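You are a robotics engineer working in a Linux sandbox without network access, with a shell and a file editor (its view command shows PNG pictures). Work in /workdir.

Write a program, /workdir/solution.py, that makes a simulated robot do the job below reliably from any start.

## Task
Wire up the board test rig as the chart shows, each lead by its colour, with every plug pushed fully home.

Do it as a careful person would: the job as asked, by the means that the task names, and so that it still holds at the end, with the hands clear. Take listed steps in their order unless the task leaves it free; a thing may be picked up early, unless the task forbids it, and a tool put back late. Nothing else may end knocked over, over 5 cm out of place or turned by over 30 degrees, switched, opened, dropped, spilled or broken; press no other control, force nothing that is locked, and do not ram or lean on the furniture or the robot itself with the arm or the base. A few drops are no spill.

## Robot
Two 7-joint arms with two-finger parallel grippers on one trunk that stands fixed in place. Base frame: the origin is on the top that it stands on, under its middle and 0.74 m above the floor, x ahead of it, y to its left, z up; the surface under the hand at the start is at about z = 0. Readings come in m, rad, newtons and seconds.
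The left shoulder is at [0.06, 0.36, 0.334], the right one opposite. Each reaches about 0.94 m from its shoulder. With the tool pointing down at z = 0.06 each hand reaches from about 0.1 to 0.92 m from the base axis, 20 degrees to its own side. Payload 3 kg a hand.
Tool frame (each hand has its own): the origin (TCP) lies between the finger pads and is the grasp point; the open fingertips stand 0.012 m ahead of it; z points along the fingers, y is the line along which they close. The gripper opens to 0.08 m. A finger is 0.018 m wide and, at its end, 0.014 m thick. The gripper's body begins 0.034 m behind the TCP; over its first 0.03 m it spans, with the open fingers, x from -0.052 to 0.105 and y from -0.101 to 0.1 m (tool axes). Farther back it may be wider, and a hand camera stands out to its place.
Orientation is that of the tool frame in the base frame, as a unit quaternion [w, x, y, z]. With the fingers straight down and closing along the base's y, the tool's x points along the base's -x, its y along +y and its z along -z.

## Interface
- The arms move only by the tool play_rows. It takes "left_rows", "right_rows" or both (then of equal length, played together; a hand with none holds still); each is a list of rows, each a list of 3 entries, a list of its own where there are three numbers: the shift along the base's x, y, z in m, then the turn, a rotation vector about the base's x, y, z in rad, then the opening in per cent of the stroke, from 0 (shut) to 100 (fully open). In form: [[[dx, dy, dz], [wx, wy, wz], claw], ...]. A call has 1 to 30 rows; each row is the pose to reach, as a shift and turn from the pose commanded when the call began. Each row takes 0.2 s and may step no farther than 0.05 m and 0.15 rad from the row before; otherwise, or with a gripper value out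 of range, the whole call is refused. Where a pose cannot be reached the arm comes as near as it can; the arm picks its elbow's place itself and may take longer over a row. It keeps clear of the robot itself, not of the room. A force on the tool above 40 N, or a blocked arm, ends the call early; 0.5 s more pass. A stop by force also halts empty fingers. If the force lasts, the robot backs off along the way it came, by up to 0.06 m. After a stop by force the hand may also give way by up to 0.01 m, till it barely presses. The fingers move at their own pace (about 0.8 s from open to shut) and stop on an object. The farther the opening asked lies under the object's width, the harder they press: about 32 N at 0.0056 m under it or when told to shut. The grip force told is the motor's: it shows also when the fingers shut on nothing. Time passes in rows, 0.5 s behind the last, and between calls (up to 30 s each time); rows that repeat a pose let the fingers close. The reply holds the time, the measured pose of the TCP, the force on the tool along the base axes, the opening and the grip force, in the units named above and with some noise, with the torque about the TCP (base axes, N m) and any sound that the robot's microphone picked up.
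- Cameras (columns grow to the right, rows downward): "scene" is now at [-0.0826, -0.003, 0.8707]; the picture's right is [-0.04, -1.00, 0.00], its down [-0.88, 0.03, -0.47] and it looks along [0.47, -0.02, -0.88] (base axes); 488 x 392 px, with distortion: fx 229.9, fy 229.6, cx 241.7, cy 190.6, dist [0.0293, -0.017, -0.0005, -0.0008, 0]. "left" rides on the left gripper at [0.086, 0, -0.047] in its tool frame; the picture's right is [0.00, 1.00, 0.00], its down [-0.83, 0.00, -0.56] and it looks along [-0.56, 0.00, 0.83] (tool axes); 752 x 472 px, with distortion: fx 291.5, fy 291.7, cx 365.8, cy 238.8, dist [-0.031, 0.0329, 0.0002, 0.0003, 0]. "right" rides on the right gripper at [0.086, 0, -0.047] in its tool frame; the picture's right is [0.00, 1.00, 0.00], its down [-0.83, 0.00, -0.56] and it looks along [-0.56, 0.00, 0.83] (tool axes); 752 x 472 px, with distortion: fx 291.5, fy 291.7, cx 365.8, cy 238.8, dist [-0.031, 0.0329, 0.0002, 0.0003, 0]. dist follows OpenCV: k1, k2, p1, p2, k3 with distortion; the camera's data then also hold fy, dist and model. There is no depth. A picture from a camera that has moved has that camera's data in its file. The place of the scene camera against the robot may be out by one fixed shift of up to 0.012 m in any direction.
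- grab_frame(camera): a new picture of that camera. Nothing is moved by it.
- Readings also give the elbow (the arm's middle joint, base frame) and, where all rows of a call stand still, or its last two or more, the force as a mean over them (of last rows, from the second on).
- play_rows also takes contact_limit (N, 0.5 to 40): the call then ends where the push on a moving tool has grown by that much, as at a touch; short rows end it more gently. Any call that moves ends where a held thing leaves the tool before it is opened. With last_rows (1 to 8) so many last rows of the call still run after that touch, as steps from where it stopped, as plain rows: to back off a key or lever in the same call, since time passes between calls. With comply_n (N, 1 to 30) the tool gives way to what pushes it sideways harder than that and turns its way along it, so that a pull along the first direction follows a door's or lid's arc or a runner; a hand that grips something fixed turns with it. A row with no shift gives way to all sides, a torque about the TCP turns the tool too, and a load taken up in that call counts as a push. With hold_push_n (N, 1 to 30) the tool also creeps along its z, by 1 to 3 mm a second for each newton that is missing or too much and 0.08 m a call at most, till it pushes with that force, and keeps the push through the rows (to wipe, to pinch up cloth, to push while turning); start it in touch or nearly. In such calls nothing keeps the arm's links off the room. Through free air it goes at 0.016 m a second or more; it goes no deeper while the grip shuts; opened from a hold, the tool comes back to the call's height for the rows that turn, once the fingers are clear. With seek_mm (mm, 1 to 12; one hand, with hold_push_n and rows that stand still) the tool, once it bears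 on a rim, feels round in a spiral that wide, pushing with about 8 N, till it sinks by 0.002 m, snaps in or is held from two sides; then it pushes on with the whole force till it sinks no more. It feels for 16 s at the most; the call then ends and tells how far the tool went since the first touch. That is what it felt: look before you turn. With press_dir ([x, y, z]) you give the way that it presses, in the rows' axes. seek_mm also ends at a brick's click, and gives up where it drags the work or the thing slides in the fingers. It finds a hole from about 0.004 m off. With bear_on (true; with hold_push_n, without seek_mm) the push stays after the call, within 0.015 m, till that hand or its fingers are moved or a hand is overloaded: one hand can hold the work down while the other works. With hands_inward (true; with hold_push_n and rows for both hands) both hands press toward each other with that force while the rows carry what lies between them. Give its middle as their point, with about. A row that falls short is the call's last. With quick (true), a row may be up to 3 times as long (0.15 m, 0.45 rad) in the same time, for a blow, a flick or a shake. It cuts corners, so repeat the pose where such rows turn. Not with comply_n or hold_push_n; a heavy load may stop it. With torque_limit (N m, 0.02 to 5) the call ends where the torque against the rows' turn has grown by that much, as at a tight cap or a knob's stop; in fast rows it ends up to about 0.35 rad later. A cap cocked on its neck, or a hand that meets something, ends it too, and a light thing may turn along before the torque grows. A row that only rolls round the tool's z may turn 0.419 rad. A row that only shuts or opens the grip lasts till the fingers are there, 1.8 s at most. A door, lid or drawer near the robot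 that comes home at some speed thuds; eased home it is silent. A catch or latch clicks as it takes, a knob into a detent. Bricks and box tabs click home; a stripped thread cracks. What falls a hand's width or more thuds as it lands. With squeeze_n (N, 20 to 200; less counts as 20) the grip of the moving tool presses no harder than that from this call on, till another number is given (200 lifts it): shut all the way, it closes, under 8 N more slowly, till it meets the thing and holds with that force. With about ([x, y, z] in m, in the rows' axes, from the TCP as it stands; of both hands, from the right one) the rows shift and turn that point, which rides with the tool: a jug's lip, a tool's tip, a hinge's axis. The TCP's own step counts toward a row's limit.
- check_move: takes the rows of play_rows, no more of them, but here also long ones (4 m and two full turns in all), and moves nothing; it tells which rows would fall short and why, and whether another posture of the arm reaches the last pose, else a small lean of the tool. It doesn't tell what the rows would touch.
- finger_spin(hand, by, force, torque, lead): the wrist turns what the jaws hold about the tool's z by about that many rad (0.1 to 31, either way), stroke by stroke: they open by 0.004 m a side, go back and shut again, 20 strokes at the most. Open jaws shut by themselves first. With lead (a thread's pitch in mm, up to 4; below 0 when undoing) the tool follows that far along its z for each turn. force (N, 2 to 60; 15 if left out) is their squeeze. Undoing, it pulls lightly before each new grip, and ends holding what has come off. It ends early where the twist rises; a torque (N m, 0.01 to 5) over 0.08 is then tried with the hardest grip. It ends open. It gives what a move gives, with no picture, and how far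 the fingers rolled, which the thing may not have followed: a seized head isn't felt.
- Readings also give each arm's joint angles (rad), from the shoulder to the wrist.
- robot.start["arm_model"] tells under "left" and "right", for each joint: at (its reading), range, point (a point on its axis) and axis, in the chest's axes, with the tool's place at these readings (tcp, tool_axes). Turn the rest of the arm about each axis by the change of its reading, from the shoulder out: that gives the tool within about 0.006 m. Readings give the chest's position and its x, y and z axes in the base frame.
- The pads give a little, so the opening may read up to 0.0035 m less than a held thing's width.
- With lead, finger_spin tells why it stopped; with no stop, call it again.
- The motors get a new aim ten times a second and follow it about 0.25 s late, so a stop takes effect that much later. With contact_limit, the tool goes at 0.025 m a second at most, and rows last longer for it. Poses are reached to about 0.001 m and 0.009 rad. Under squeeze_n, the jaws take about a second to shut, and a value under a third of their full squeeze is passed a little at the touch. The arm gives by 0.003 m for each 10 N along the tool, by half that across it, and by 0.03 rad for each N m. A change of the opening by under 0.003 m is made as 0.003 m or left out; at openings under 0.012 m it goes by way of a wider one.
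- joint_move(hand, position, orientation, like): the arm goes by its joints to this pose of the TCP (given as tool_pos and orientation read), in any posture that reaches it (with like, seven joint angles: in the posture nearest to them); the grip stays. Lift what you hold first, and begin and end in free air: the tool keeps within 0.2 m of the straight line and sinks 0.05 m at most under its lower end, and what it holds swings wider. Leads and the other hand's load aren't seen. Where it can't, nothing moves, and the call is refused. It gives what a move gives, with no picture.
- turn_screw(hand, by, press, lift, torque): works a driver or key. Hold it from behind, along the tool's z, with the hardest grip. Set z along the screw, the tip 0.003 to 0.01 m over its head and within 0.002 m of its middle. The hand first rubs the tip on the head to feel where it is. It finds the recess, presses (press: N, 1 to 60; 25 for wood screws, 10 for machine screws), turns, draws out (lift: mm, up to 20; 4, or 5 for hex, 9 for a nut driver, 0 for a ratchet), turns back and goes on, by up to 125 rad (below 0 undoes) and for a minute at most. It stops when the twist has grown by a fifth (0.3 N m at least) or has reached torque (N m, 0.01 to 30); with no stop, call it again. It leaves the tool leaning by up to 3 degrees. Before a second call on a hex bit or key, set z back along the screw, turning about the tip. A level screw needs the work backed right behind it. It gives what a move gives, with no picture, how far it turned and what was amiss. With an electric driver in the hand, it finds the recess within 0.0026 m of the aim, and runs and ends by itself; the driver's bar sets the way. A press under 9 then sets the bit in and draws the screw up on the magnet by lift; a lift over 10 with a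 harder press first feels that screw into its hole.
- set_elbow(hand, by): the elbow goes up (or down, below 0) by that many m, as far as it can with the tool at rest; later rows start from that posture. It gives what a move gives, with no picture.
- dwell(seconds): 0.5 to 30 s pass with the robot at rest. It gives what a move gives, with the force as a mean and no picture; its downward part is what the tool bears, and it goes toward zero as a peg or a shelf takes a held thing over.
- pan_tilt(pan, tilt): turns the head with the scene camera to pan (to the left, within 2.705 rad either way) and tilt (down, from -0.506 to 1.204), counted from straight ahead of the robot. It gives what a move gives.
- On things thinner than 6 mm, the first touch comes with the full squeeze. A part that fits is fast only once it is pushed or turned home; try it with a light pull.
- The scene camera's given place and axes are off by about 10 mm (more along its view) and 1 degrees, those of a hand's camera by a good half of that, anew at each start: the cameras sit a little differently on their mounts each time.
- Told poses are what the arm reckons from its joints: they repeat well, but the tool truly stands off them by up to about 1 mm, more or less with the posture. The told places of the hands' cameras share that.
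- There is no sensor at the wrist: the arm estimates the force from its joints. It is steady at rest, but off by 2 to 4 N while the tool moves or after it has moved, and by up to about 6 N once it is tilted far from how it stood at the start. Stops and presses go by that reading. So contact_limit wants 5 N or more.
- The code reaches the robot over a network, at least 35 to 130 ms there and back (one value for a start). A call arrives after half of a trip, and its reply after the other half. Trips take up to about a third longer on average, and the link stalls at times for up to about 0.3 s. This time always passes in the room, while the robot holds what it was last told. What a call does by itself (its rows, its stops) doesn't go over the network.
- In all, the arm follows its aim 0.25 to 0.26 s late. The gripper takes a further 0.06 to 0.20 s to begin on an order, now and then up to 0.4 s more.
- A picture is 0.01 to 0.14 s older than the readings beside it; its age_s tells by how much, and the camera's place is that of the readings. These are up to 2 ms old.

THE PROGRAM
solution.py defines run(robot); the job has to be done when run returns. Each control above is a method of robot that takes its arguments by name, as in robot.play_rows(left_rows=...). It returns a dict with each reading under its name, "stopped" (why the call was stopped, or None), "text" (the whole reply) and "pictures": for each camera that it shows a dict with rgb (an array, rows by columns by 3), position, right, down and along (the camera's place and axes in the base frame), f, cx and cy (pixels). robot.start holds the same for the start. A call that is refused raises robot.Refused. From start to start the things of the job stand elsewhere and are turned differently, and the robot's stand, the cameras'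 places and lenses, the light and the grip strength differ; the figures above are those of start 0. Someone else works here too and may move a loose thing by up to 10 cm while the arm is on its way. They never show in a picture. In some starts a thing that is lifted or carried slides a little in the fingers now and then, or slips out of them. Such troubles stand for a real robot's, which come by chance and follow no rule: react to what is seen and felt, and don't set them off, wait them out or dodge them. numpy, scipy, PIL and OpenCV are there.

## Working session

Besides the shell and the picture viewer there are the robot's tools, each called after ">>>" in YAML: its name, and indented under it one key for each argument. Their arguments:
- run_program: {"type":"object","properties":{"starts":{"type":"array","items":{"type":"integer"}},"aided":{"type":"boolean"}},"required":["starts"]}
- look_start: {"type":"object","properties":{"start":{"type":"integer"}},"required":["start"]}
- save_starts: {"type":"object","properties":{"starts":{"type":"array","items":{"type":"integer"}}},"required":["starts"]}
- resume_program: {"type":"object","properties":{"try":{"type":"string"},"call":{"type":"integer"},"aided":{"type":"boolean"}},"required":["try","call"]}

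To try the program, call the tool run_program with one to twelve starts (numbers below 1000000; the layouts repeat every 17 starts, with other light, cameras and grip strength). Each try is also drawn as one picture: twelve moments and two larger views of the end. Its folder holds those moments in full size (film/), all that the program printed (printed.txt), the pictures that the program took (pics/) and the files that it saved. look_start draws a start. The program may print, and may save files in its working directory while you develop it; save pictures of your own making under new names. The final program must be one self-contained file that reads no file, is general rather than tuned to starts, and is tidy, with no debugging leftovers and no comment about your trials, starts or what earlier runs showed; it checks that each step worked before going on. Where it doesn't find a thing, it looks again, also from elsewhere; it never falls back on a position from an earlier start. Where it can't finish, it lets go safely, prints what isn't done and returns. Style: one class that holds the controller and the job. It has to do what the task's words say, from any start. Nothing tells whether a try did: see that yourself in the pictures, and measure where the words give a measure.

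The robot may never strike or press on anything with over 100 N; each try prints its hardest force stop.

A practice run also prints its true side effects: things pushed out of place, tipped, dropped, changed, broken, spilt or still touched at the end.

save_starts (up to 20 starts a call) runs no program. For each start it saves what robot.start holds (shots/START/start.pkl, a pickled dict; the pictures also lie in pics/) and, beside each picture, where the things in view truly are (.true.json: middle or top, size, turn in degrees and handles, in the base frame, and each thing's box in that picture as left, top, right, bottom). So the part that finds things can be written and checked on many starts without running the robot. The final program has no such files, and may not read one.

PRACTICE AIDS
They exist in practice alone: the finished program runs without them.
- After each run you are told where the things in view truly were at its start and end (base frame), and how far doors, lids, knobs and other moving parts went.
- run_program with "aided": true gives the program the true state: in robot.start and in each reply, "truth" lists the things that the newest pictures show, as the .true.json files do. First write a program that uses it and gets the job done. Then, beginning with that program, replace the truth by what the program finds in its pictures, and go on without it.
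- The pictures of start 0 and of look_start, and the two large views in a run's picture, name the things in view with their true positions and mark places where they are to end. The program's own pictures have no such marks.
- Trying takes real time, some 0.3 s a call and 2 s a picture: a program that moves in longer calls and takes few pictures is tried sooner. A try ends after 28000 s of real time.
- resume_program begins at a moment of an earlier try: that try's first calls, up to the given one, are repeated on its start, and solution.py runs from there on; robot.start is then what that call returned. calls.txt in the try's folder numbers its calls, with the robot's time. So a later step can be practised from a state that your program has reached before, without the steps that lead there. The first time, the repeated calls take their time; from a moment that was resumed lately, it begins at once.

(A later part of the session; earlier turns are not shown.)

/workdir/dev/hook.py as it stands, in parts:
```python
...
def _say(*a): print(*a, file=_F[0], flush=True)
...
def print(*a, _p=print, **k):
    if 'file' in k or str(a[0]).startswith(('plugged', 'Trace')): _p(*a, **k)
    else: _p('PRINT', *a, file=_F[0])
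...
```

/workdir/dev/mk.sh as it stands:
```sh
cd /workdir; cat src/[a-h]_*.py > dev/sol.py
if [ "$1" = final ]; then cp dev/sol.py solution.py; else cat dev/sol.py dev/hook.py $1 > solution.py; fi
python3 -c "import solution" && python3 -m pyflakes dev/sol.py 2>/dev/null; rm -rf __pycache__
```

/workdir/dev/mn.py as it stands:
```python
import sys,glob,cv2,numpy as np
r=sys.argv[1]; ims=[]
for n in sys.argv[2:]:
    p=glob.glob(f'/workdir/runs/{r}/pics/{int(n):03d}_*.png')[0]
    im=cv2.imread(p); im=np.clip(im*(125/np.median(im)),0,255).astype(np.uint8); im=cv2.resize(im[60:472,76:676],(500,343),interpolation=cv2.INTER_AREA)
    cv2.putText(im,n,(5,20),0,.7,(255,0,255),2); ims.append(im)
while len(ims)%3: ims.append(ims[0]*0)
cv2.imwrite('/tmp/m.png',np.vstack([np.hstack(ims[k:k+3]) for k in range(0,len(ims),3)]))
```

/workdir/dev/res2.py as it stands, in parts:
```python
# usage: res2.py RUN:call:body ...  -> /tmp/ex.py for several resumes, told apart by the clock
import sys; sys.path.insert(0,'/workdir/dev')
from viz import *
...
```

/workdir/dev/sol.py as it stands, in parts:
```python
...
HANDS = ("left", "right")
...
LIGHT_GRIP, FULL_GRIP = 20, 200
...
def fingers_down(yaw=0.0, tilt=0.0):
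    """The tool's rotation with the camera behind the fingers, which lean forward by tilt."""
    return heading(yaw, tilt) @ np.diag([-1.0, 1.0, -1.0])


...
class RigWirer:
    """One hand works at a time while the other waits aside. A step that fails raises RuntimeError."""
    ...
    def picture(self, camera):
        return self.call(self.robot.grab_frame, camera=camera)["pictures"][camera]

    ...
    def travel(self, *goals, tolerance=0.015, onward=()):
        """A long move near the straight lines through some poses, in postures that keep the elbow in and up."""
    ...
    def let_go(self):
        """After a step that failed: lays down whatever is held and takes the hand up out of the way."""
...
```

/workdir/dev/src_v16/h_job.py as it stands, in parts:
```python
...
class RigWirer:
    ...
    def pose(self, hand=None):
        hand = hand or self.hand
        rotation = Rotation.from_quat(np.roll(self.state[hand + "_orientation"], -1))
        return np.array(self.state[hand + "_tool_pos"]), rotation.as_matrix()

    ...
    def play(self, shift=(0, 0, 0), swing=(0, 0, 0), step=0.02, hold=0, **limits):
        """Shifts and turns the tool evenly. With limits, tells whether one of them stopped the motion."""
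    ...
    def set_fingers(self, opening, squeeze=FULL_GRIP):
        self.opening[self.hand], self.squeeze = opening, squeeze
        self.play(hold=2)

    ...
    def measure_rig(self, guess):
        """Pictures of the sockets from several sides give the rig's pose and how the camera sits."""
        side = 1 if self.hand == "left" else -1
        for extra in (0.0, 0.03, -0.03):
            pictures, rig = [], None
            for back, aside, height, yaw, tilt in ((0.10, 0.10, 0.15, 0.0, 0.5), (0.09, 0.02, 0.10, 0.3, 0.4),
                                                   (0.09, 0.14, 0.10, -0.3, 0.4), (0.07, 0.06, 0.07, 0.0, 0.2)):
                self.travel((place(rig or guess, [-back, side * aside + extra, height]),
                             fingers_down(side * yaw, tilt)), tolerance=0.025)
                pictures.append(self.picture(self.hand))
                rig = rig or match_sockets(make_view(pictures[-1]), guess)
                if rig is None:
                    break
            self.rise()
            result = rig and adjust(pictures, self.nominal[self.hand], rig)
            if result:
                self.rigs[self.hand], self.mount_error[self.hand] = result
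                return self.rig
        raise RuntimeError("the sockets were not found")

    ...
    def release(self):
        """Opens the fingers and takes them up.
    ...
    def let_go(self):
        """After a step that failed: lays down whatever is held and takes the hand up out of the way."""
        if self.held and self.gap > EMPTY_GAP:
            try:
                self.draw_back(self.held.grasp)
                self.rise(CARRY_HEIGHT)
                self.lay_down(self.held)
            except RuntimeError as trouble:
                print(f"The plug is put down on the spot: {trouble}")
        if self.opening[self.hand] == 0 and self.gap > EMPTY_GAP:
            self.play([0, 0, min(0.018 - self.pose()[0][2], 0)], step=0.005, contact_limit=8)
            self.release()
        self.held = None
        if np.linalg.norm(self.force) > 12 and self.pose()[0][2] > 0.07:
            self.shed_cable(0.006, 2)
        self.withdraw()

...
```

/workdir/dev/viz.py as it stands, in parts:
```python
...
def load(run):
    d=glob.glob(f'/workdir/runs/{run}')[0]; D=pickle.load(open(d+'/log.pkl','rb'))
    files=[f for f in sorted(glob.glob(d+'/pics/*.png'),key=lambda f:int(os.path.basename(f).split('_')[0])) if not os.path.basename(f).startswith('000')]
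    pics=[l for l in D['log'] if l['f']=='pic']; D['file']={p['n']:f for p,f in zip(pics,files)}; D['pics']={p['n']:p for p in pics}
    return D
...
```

View /tmp/m1.png

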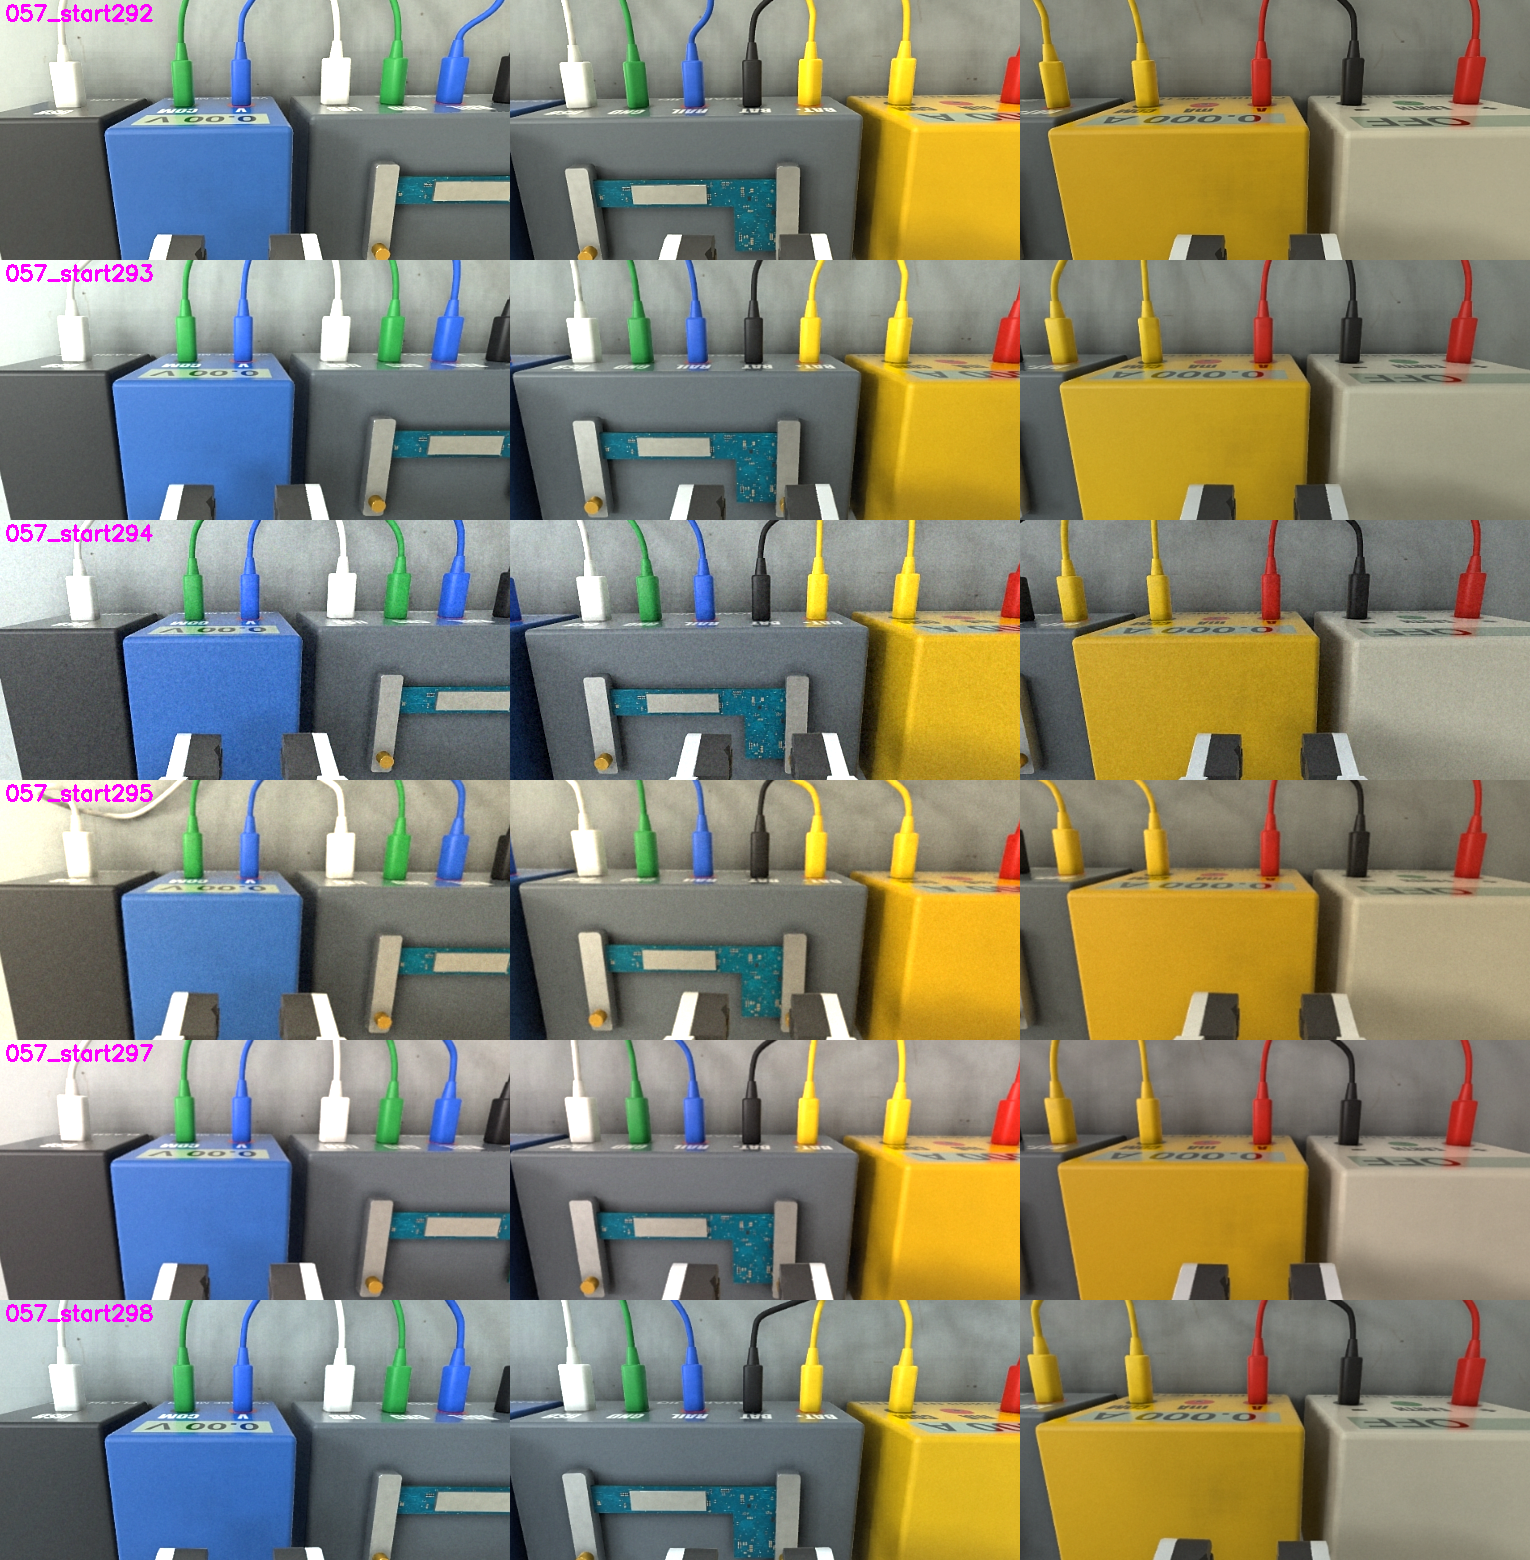

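View /tmp/m2.png

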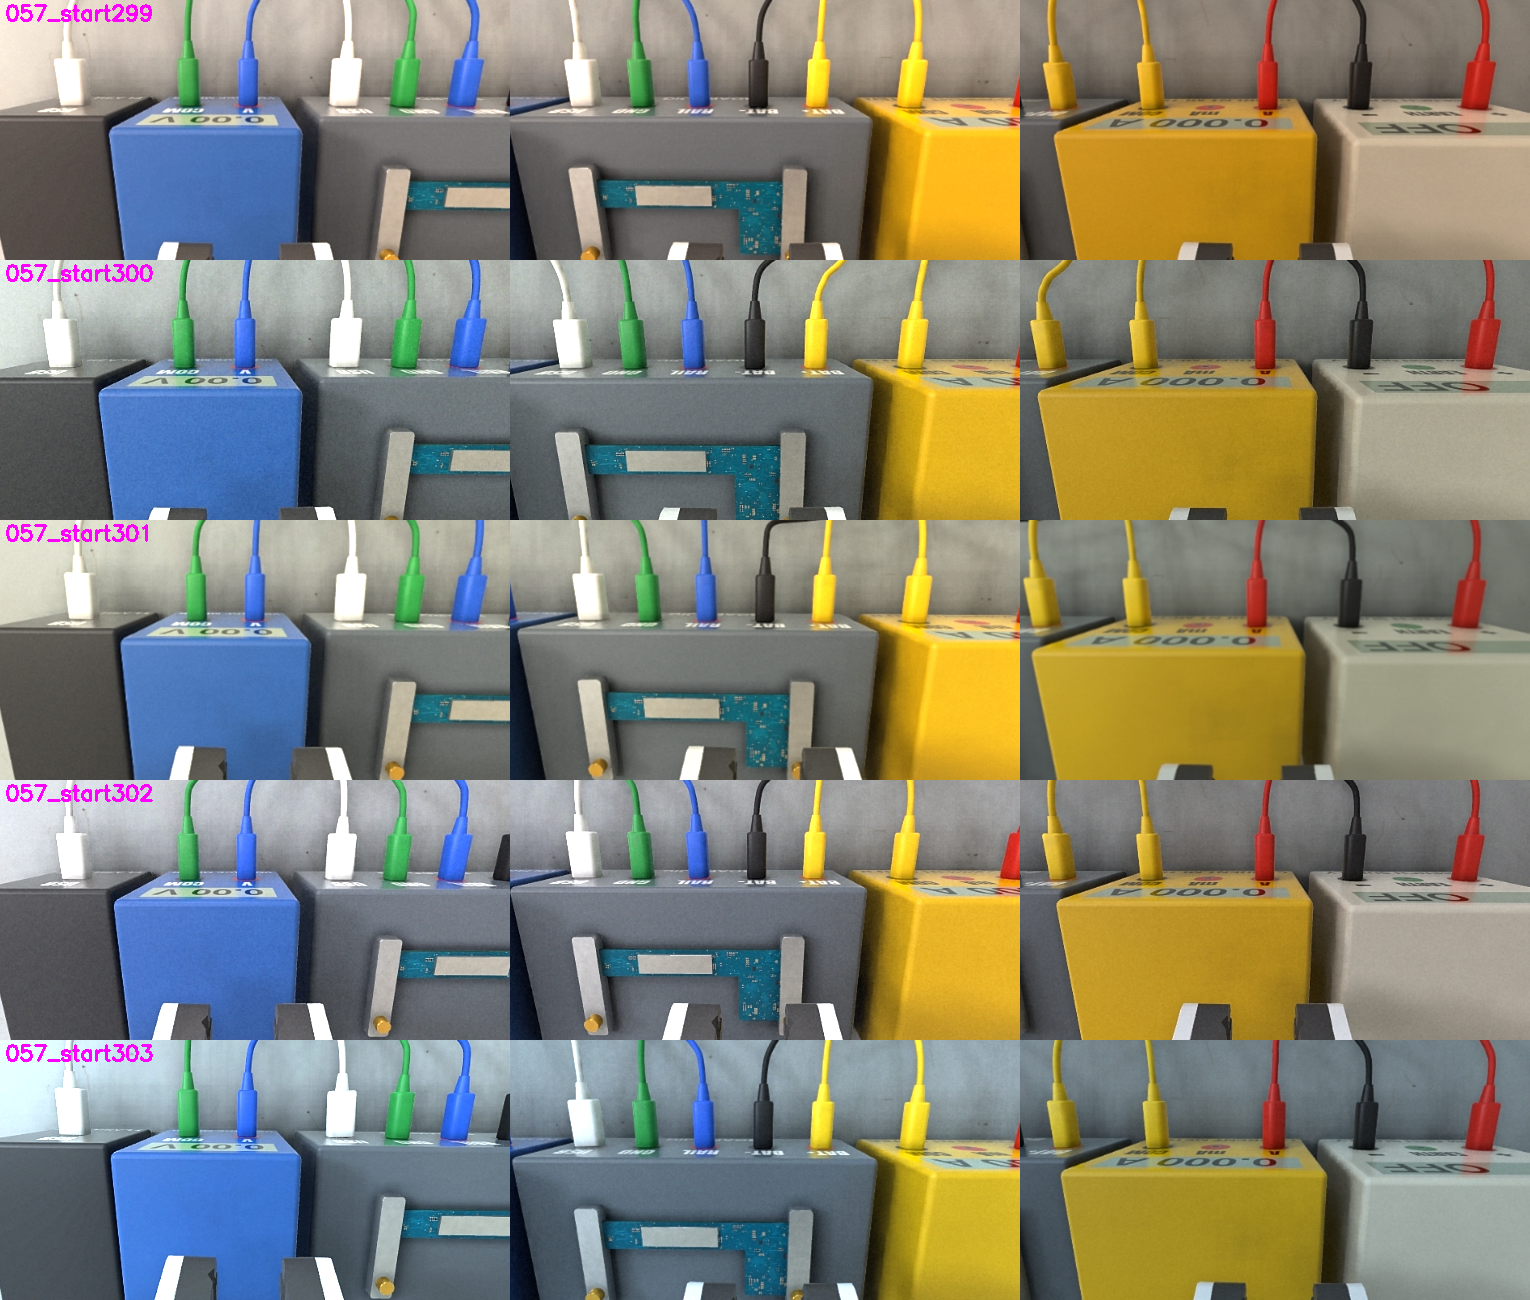

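```bash
cd /workdir; python3 - <<'E'
import glob,json
r='/workdir/runs/057_start295'
C=[l.split() for l in open(r+'/calls.txt') if l[0].isdigit()]
G=[c for c in C if c[3]=='grab_frame']
P=sorted(glob.glob(r+'/pics/*.png'),key=lambda p:int(p.split('/')[-1].split('_')[0]))
P=[p for p in P if not p.split('/')[-1].startswith('000')]
print(len(G),len(P))
s=''
for p,g in zip(P,G):
    n=int(p.split('/')[-1].split('_')[0]); j=json.load(open(p[:-4]+'.json'))
    s+='%d%s c%s %s|'%(n,p.split('_')[-1][0],g[0],','.join(str(round(v*100)) for v in j['position']))
print(s)
E
```

```text
123 123
12s c9 -8,0,87|19l c15 24,7,15|21l c17 30,-3,11|24l c19 30,15,11|26l c21 32,4,10|30l c24 28,-2,31|33l c26 28,18,31|42r c33 27,-12,15|45r c35 29,-1,11|47r c37 29,-19,11|50r c39 31,-8,10|55r c43 28,-2,31|58r c45 28,-22,31|60r c47 28,-19,31|64r c50 28,19,31|72l c56 31,34,31|74l c58 35,29,22|80l c63 26,26,7|99l c78 36,27,22|103l c81 30,31,11|118l c93 28,19,31|121l c96 28,-19,31|128r c102 31,-29,31|131r c104 38,-27,22|135r c108 32,-29,9|152r c122 38,-25,22|156r c126 32,-26,9|174r c142 28,-19,31|177r c145 28,19,31|180r c147 36,16,22|184r c151 26,19,8|196r c162 33,16,10|211r c176 35,14,22|222l c186 25,14,6|236l c199 33,29,8|250l c212 28,19,31|254l c215 28,-19,31|257l c218 31,17,31|260l c221 38,-7,22|264l c224 32,-11,11|311l c267 28,19,31|314l c270 28,-19,31|318l c273 37,7,22|322l c277 28,4,9|333l c288 33,-4,10|348l c302 37,10,22|353l c306 29,3,8|366l c319 33,-17,10|368l c321 33,-20,10|385l c337 28,-19,31|389l c341 28,19,31|391l c343 38,14,22|402r c353 29,14,8|413r c364 33,7,10|429r c379 29,15,22|432r c382 24,12,10|450r c399 37,14,22|453r c402 28,14,11|474r c422 38,13,22|477r c425 29,15,11|490r c437 38,11,22|493r c440 30,14,9|506r c452 38,10,22|509r c455 30,10,11|521r c467 38,10,22|524r c470 29,13,9|537r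 c482 38,10,22|540r c485 30,10,11|548r c493 38,10,22|551r c496 31,11,9|564r c508 38,9,22|567r c511 28,10,8|578r c522 33,9,10|594r c537 28,19,31|599r c542 28,-19,31|603r c546 34,15,22|608r c551 38,10,10|626r c568 34,17,22|629r c571 19,16,8|638r c580 29,19,22|642r c584 20,15,8|655r c596 34,19,22|659r c600 30,13,8|675r c616 33,-7,10|694r c634 29,19,22|697r c637 26,6,9|712r c652 33,-24,10|714r c654 33,-28,10|716r c656 33,-26,10|740r c679 44,-26,22|742r c681 44,-23,22|744r c683 44,-29,22|747r c686 34,13,22|750r c689 25,9,9|765r c703 33,-24,10|767r c705 33,-28,10|769r c707 33,-26,10|784r c722 28,-19,31|787r c725 28,19,31|794l c732 38,39,22|798l c736 28,41,6|812l c749 33,26,8|828l c765 37,37,22|833l c770 32,28,6|849l c785 32,4,8|868r c804 38,-34,22|873r c809 28,-33,7|886r c822 32,-17,9|901r c836 38,-31,22|906r c841 31,-24,6|920r c855 32,-4,8|939r c873 44,-26,22|941r c875 44,-19,22|943r c877 44,-15,22|945r c879 44,-9,22|947r c881 44,-5,22|949r c883 44,-2,22|951r c885 44,2,22|953r c887 44,5,22|955r c889 44,11,22|957r c891 44,18,22|964l c898 44,24,22|966l c900 44,31,22|
```

```bash
cd /workdir; python3 dev/mn.py 057_start295 413 429 432 450 474 490 506 521 548 564 603 626; sed -n 364,400p runs/057_start295/calls.txt | tr '\n' ';' | sed 's/ s / /g'
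```

```text
364 769.1 grab_frame;365 770.0 play_rows;366 771.6 play_rows;367 772.8 play_rows;368 776.0 play_rows;369 778.6 play_rows;370 780.3 play_rows;371 781.7 play_rows;372 783.1 play_rows;373 784.5 play_rows;374 786.0 play_rows;375 787.8 play_rows;376 789.0 play_rows;377 796.4 play_rows;378 798.3 joint_move;379 798.4 grab_frame;380 802.9 joint_move;381 804.5 play_rows;382 804.6 grab_frame;383 805.7 play_rows;384 809.0 play_rows;385 811.3 play_rows;386 815.2 play_rows;387 817.5 play_rows;388 818.8 play_rows;389 820.0 play_rows;390 822.4 play_rows;391 824.0 play_rows;392 827.8 play_rows;393 829.5 play_rows;394 830.9 play_rows;395 837.8 play_rows;396 845.2 play_rows;397 846.8 joint_move;398 847.8 joint_move;399 847.9 grab_frame;400 851.8 joint_move;
```

View /tmp/m.png

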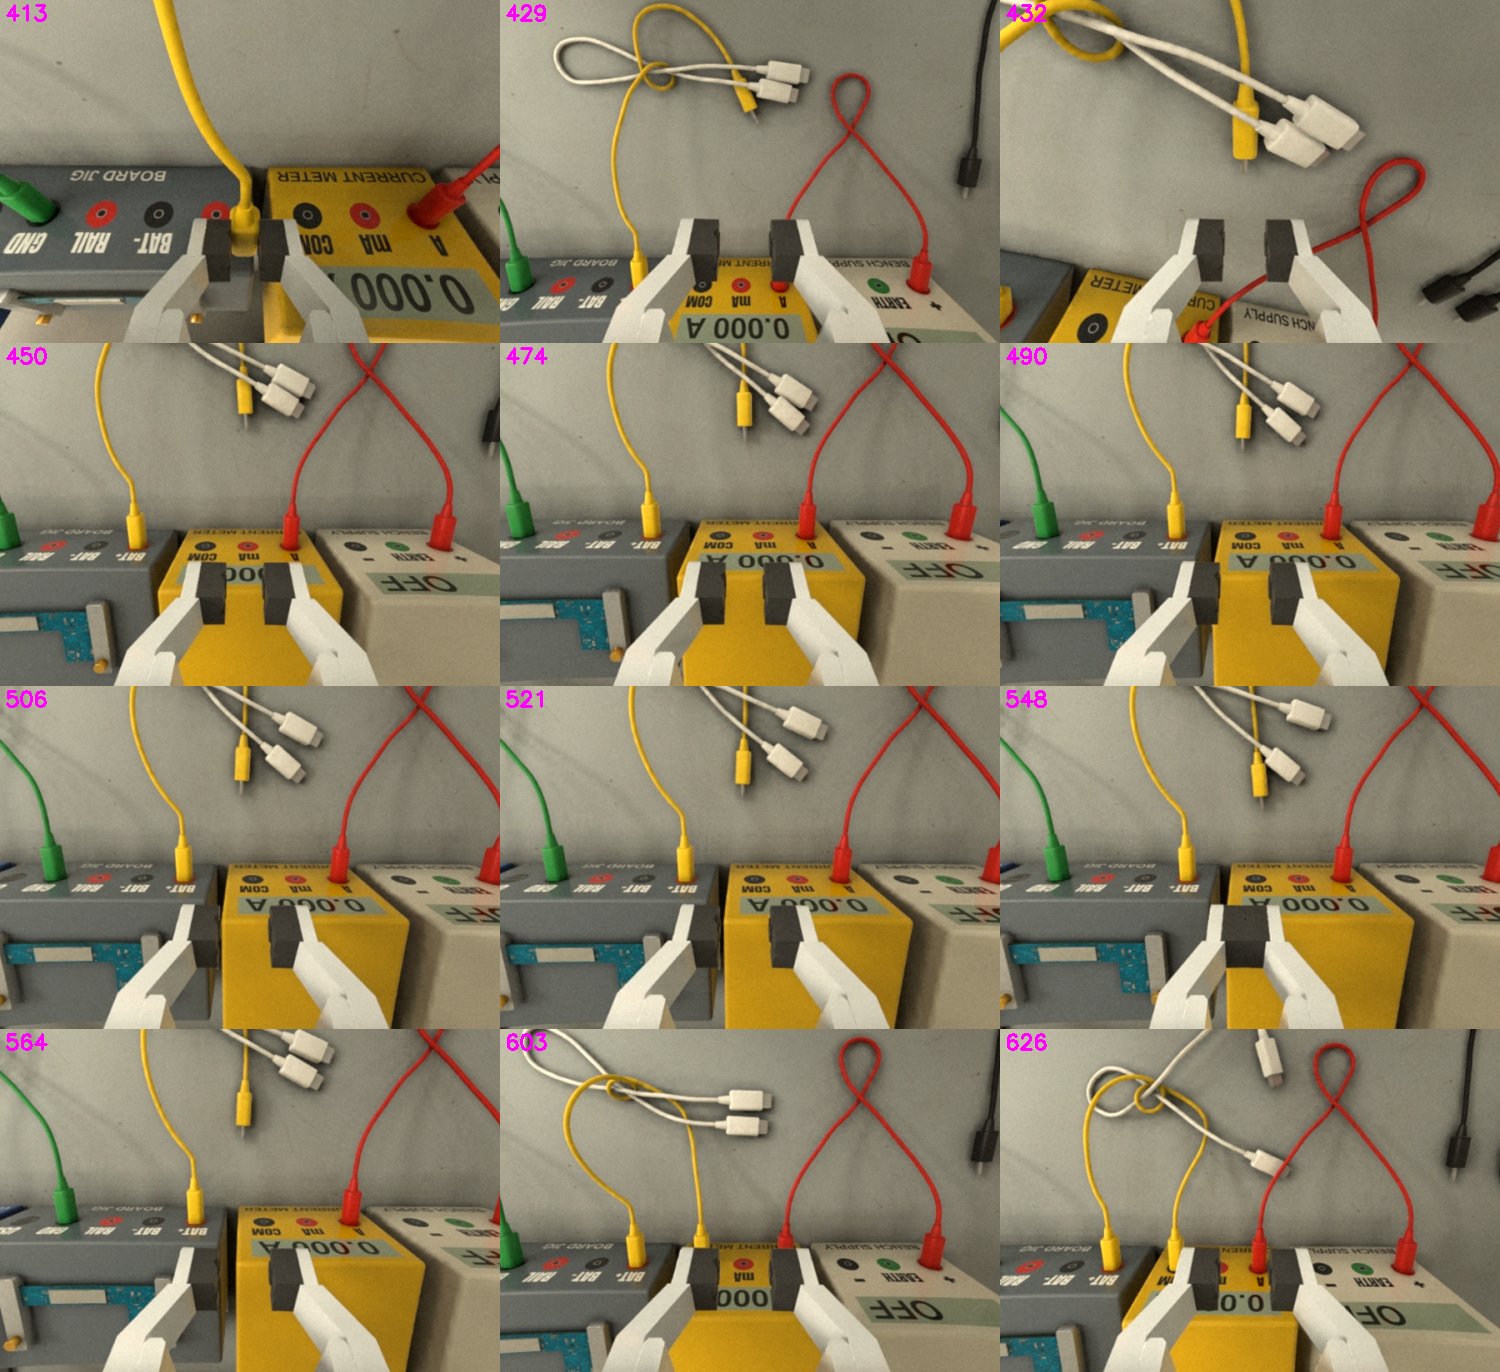

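```bash
cd /workdir; cat > /tmp/e.py <<'E'
import sys
sys.path.insert(0,'/workdir/dev'); from ed import *
sub('h_job.py',('''        """After a step that failed: lays down whatever is held and takes the hand up out of the way."""
''','''        """After a step that failed: lays down whatever is held and takes the hand up out of the way.

        Fingers that have shut on nothing are opened too, since a cable may hang above their pads.
        """
'''),('''            self.play([0, 0, min(0.018 - self.pose()[0][2], 0)], step=0.005, contact_limit=8)
            self.release()
''','''            self.play([0, 0, min(0.018 - self.pose()[0][2], 0)], step=0.005, contact_limit=8)
        if self.opening[self.hand] == 0:
            self.release()
'''),('''        side = 1 if self.hand == "left" else -1
        for extra in''','''        side = 1 if self.hand == "left" else -1
        self.set_fingers(0.0)
        for extra in'''),('''"""Pictures of the sockets from several sides give the rig's pose and how the camera sits."""''',
'''"""Pictures of the sockets and the shut fingers give the rig's pose and how the camera sits."""'''))
E
python3 /tmp/e.py; diff dev/src_v16/h_job.py src/h_job.py; cat dev/res2.py; grep -n "cable is not between" -B22 -A14 runs/041_start159/notes.txt | sed 's/  */ /g' | cut -c1-200 | head -60
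```

```text
216c216
<         """Pictures of the sockets from several sides give the rig's pose and how the camera sits."""
---
>         """Pictures of the sockets and the shut fingers give the rig's pose and how the camera sits."""
217a218
>         self.set_fingers(0.0)
414c415,418
<         """After a step that failed: lays down whatever is held and takes the hand up out of the way."""
---
>         """After a step that failed: lays down whatever is held and takes the hand up out of the way.
> 
>         Fingers that have shut on nothing are opened too, since a cable may hang above their pads.
>         """
423a428
>         if self.opening[self.hand] == 0:
# usage: res2.py RUN:call:body ...  -> /tmp/ex.py for several resumes, told apart by the clock
import sys; sys.path.insert(0,'/workdir/dev')
from viz import *
import re
out='\n_CASES = {}\n'
for k,arg in enumerate(sys.argv[1:]):
    run,call,body=arg.split(':',2); call=int(call); D=load(run)
    st=[l for l in D['log'] if l['f']=='call' and l['n']<=call][-1]; call=st['n']
    plugged={}
    T=open(glob.glob('/workdir/runs/'+run)[0]+'/notes.txt').read(); T=T[:T.index('   #%d '%call)]
    for blk in T.split('> carry_out')[1:]:
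        m=re.match(r' \(PLUG \w <(\w+) .*?> >(.*?) <at',blk)
        if m and 'snap' in blk.replace('not snap',''): plugged[m.group(2)]=m.group(1)
    L=lambda d:'{'+', '.join('%r: tuple(map(np.array, %r))'%(k,[np.asarray(x).tolist() for x in v]) for k,v in d.items())+'}'
    out+=f'''
def _exp(self):
    self.wiring = CHART; self.hand = {st['hand']!r}; self.plugged = {plugged!r}
    self.rigs = {L(D['rigs'])}
    self.nominal = {L(D['nominal'])}
    self.mount_error = {{k: np.array(v) for k, v in { {k:v.tolist() for k,v in D['error'].items()}!r}.items()}}
    {body}
_CASES[{st['state']['clock']}] = _exp
'''
    print(run,'resume call',call-T.count('REFUSED'),'clock',st['state']['clock'],st['hand'],len(plugged))
out+='''RigWirer.run = lambda self: _CASES[min(_CASES, key=lambda t: abs(t - self.state['clock']))](self)
_i = RigWirer.__init__
def _init(self, robot):
    robot.start = dict(robot.start, pictures={h: dict(right=[1, 0, 0], down=[0, 1, 0], along=[0, 0, 1], position=[0, 0, 0]) for h in HANDS}); _i(self, robot)
RigWirer.__init__ = _init
'''
open('/tmp/ex.py','w').write(out)
577-= next_action (green, None, False)
578-> locate (green)
579- #388 joint r t815 -> [412.1 -59.7 180.1] F [-2.6 1.9 -2.8] g19.9 q [ 2. 0.9 -1.5 2.2 1. 1.5 -0.1] 
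580- #389 joint r t816 -> [445.1 7.2 150. ] F [-1.5 0. -1.6] g19.9 q [ 1.8 1. -1.3 2. 1.1 1.5 0. ] 
581- #390 PIC
582-= look_down <green [381.4 17.8 7.6] yaw -4 c1.91> <green [386.3 -3.2 7.8] yaw -8 c1.83> <yellow [385.2 133.1 6.7] yaw 42 c1.89> <yellow [341.6 191.8 5. ] yaw 22 c1.61>
583-= locate <green [381.4 17.8 7.6] yaw -4 c1.91> <green [386.3 -3.2 7.8] yaw -8 c1.83> <yellow [385.2 133.1 6.7] yaw 42 c1.89> <yellow [341.6 191.8 5. ] yaw 22 c1.61>
584-= laying_pose (0.402, [280.3 45.8 14. ] e[180. 0. 180.])
585-= laying_pose (0.358, [270. -31.1 14. ] e[180. 0. 180.])
586-= laying_pose (0.348, [280.3 45.8 14. ] e[180. 0. 180.])
587-= laying_pose (0.426, [270. -31.1 14. ] e[180. 0. 180.])
588-> carry_out (FETCH r <green [381.4 17.8 7.6] yaw -4 c1.91> >46 <at [-112.8 -10.6] yaw 0.3 tilt 0.00 b0 l36 h0> land None cost 0.5)
589-> approach (<green [381.4 17.8 7.6] yaw -4 c1.91>, <at [-112.8 -10.6] yaw 0.3 tilt 0.00 b0 l36 h0>)
590- #391 joint r t821 -> [412.6 8.1 147.1] F [-1.6 0.8 -0.1] g19.9 q [ 1.8 0.6 -1.1 2.1 0.8 1.1 0.2] 
591- #392 joint r t822 -> [379.8 10.2 144. ] F [-1.2 -0.2 -1.2] g19.9 q [ 1.8 0.4 -0.9 2.3 0.6 0.9 0.3] 
592- #393 joint r t823 -> [315.2 11.8 138.2] F [-0.4 1.2 -0.6] g19.9 q [ 1.6 0.1 -0.6 2.5 0.2 0.6 0.6] 
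593- #394 joint r t824 -> [282.7 14. 135.1] F [ 0.9 -0.3 -2.7] g19.9 q [ 1.3 0.1 -0.2 2.6 0. 0.5 0.8] 
594- #395 play_ r t826 [ -0.6 -0.6 -76.8] -> [281.6 12.4 57.6] F [-1. 1.7 -1.3] g16.0 q 
595- #396 play_ r t827 [ 0.5 1. -25.1] -> [282.5 13.9 33.3] F [-1.3 1.4 -1. ] g16.0 q 
596-= approach [282.1 13.4 12.3] e[-180. 0. -168.]
597- #397 play_ r t830 [ -0.4 -0.5 -21. ] -> [282.4 14.4 16. ] F [-1.1 -0.7 1.9] g16.0 q STOP stopped in row 11 (right hand): the force on the tool changed by as much as was asked; the commanded pose 
598- #398 play_ r t832 [0. 0. 0.] -> [282.5 13.4 16.3] F [-1.8 0.8 0.3] g0.0 q 
599:!! carry_out RuntimeError('the cable is not between the fingers')
600:PRINT Trouble: the cable is not between the fingers
601-> let_go ()
602- #399 play_ r t841 [ 0. 0. 233.7] -> [281.8 13.1 249.8] F [-1.1 0.2 -1.7] g0.0 q [ 1.2 -0.2 -0.2 2.5 -0.1 0.8 0.9] 
603-> locate (green)
604- #400 joint r t843 -> [445.7 7.2 149.8] F [-3. -0.3 -1. ] g0.0 q [ 1.4 0.5 -0.7 2. 0.6 1.1 0.3] 
605- #401 PIC
606-= look_down <green [383.5 16.9 7.5] yaw 3 c1.95> <green [388.3 -7.6 7.5] yaw -8 c1.94> <yellow [384.9 133.3 6.8] yaw 42 c1.89> <yellow [341.5 192. 5.1] yaw 21 c1.62>
607-= locate <green [383.5 16.9 7.5] yaw 3 c1.95> <green [388.3 -7.6 7.5] yaw -8 c1.94> <yellow [384.9 133.3 6.8] yaw 42 c1.89> <yellow [341.5 192. 5.1] yaw 21 c1.62>
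608-= laying_pose (0.281, [380.3 37.9 14. ] e[180. 11.5 180. ])
609-= laying_pose (0.236, [380. -28.6 14. ] e[180. 0. 180.])
610-= laying_pose (0.240, [380.3 37.9 14. ] e[180. 11.5 180. ])
611-= laying_pose (0.277, [380. -28.6 14. ] e[180. 11.5 180. ])
612-> carry_out (FETCH r <green [388.3 -7.6 7.5] yaw -8 c1.94> >-29 <at [10. 0.] yaw 0.0 tilt 0.20 b0 l0 h0> land None cost -1.8)
613-> approach (<green [388.3 -7.6 7.5] yaw -8 c1.94>, <at [10. 0.] yaw 0.0 tilt 0.20 b0 l0 h0>)
614- #402 joint r t848 -> [429.2 -1.9 142.3] F [-1. 0.8 -3.1] g0.0 q [ 1.8 0.5 -1.1 2.3 0.7 0.8 0.3] 
```

```bash
cd /workdir; sed -n 444,457p runs/057_start296/calls.txt | tr '\n' ';'
cat > /tmp/ex.py <<'E'
def _exp(self):
    self.hand = 'left'; self.opening['left'] = 0.0; self.squeeze = LIGHT_GRIP
    self.rigs = {h: (np.array([0.472, -0.018, 0.0]), np.eye(3)) for h in HANDS}
    self.plugged = {'supply +': 'red'}
    _say('gap', self.gap, self.pose()[0])
    self.let_go()
    self.picture('left')
    self.travel((np.array([0.40, 0.22, 0.2]), fingers_down(0, -0.35)))
    self.picture('left')
RigWirer.run = _exp
_i = RigWirer.__init__
def _init(self, robot):
    robot.start = dict(robot.start, pictures={h: dict(right=[1, 0, 0], down=[0, 1, 0], along=[0, 0, 1], position=[0, 0, 0]) for h in HANDS}); _i(self, robot)
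RigWirer.__init__ = _init
E
sh dev/mk.sh /tmp/ex.py
```

```text
444 914.0 s play_rows;445 921.3 s play_rows;446 922.9 s joint_move;447 923.9 s joint_move;448 924.0 s grab_frame;449 927.8 s joint_move;450 929.4 s play_rows;451 930.3 s play_rows;452 933.5 s play_rows;453 935.6 s play_rows;454 945.8 s play_rows;455 947.6 s joint_move;456 947.7 s grab_frame;457 949.8 s joint_move;
```

>>> resume_program:
  try: "057_start296"
  call: 453
  aided: true

```text
start 296: the program ran to its end; ended at 961 s after 10 calls; force stops 0; side effects: none; picture: runs/058_start296/film.png
truly, at the start (base frame, m): black rig lead middle [0.26, 0.248, 0.003]; black test plug middle [0.362, 0.311, 0.006], turned -68.0 degrees; black test plug middle [0.377, 0.272, 0.006], turned -68.0 degrees; red rig lead middle [0.32, 0.111, 0.003]; red test plug middle [0.429, 0.163, 0.006], turned -75.0 degrees; red test plug middle [0.438, 0.122, 0.006], turned -73.0 degrees; green rig lead middle [0.237, 0.076, 0.003]; green test plug middle [0.35, 0.046, 0.006], turned -117.0 degrees; green test plug middle [0.34, 0.013, 0.006], turned -110.0 degrees; yellow rig lead middle [0.281, -0.106, 0.003]; yellow test plug middle [0.38, -0.037, 0.006], turned -63.0 degrees; yellow test plug middle [0.396, -0.076, 0.006], turned -71.0 degrees; white rig lead middle [0.25, -0.171, 0.003]; white test plug middle [0.354, -0.142, 0.005], turned -86.0 degrees; white test plug middle [0.374, -0.175, 0.005], turned -85.0 degrees; blue rig lead middle [0.294, -0.288, 0.003]
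truly, at the end (base frame, m): black rig lead middle [0.259, 0.38, 0.003]; black test plug middle [0.381, 0.414, 0.006], turned -78.0 degrees; black test plug middle [0.372, 0.367, 0.006], turned -86.0 degrees; red rig lead middle [0.33, 0.309, 0.016]; red test plug middle [0.361, 0.267, 0.012], turned 169.0 degrees; red test plug middle [0.458, 0.311, 0.04], turned -90.0 degrees; green rig lead middle [0.356, -0.12, 0.021]; green test plug middle [0.458, -0.054, 0.04], turned -90.0 degrees; yellow rig lead middle [0.303, 0.015, 0.004]; yellow test plug middle [0.386, 0.109, 0.006], turned 137.0 degrees; yellow test plug middle [0.379, 0.042, 0.007], turned 62.0 degrees; white rig lead middle [0.349, -0.174, 0.02]; white test plug middle [0.455, -0.09, 0.04], turned -90.0 degrees; white test plug middle [0.455, -0.257, 0.04], turned -90.0 degrees; blue rig lead middle [0.269, -0.318, 0.003]; blue test plug middle [0.384, -0.314, 0.006], turned -96.0 degrees
plugged 1 t 961.3 calls 10
```

```bash
cd /workdir; sed 's/  */ /g' runs/058_start296/notes.txt | cut -c1-200; ls runs/058_start296/pics | tail -6; python3 - <<'E'
import glob,cv2,numpy as np
P=sorted(glob.glob('/workdir/runs/058_start296/pics/*left.png'),key=lambda p:int(p.split('/')[-1].split('_')[0]))[-2:]
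cv2.imwrite('/tmp/m.png',np.hstack([cv2.imread(p) for p in P]))
E
```

```text
gap 0.0 [0.4 0.3 0. ]
> let_go ()
 #1 play_ l t937 [0. 0. 0.] -> [372.9 266.4 12.2] F [-1. -1.1 1.5] g15.0 q 
 #2 play_ l t941 [ 0. 0. 82.8] -> [372.4 266. 95.1] F [-0.1 0. 0. ] g15.0 q [ 2.1 0.8 -1.5 2.8 1.3 0.8 -1. ] 
 #3 play_ l t943 [0. 0. 0.] -> [372.4 265.8 95.2] F [-0.1 0.1 0.2] g0.0 q 
 #4 play_ l t944 [0. 0. 0.] -> [372.4 265.8 95.1] F [-0.1 0.1 0.1] g15.0 q 
 #5 play_ l t951 [ 0. 0. 154.9] -> [372.3 265.9 250.2] F [ 0. -0.9 0.1] g15.0 q [ 2.4 1. -2.1 2.8 0.9 1.2 -0.8] 
 #6 play_ l t958 [ 0. 0. 169.8] -> [372.5 266.3 420.4] F [-0.8 -0.9 0.9] g15.0 q [ 2.4 1.1 -2.4 2.5 0.6 1.6 -0.8] thud 
 #7 PIC
 #8 joint l t960 -> [395.7 227.6 236.1] F [-1.3 0.1 2.6] g15.0 q [ 2.1 1. -1.9 2.5 0.8 1.5 -0.4] 
 #9 joint l t961 -> [400.1 219.7 200.1] F [-0.5 0.4 3.1] g15.0 q [ 2. 1. -1.7 2.5 0.9 1.5 -0.4] 
 #10 PIC
515_left.json
515_left.png
518_left.json
518_left.png
```

View /tmp/m.png

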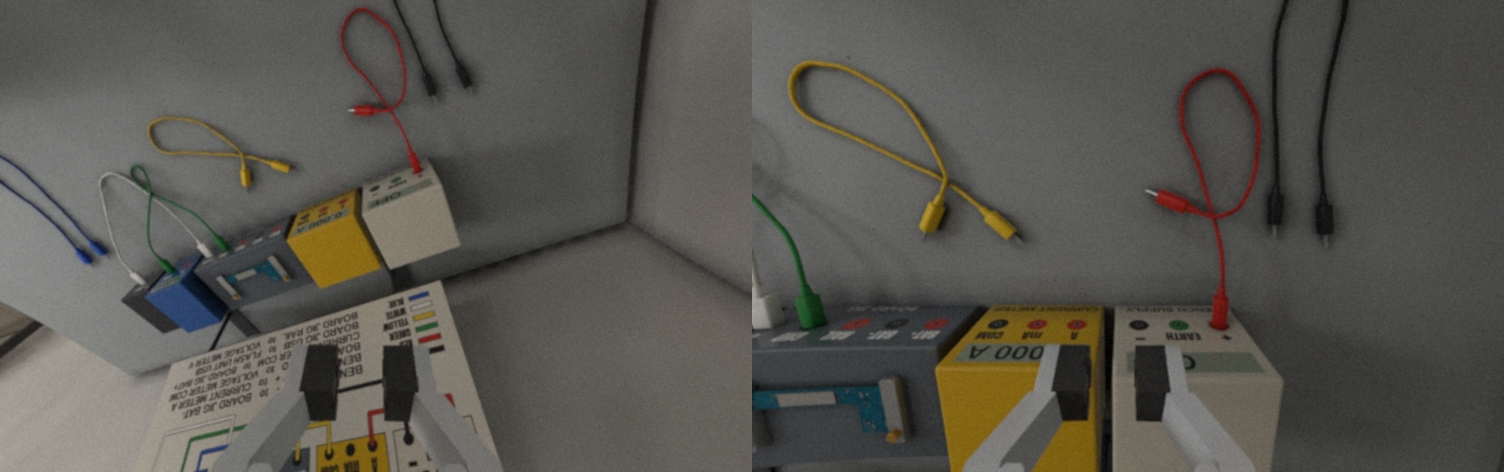

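```bash
cd /workdir && cp -r src dev/src_v17 && sh dev/mk.sh final && wc -l solution.py && awk 'length>120' solution.py | head && python3 -m pyflakes solution.py; diff solution.py dev/final_057.py; grep -n "open(\|pickle\|truth\|imwrite\|save" solution.py
```

```text
1978 solution.py
1374c1374
<         """Pictures of the sockets and the shut fingers give the rig's pose and how the camera sits."""
---
>         """Pictures of the sockets from several sides give the rig's pose and how the camera sits."""
1376d1375
<         self.set_fingers(0.0)
1573,1576c1572
<         """After a step that failed: lays down whatever is held and takes the hand up out of the way.
< 
<         Fingers that have shut on nothing are opened too, since a cable may hang above their pads.
<         """
---
>         """After a step that failed: lays down whatever is held and takes the hand up out of the way."""
1586d1581
<         if self.opening[self.hand] == 0:
python3.13: No module named pyflakes
```

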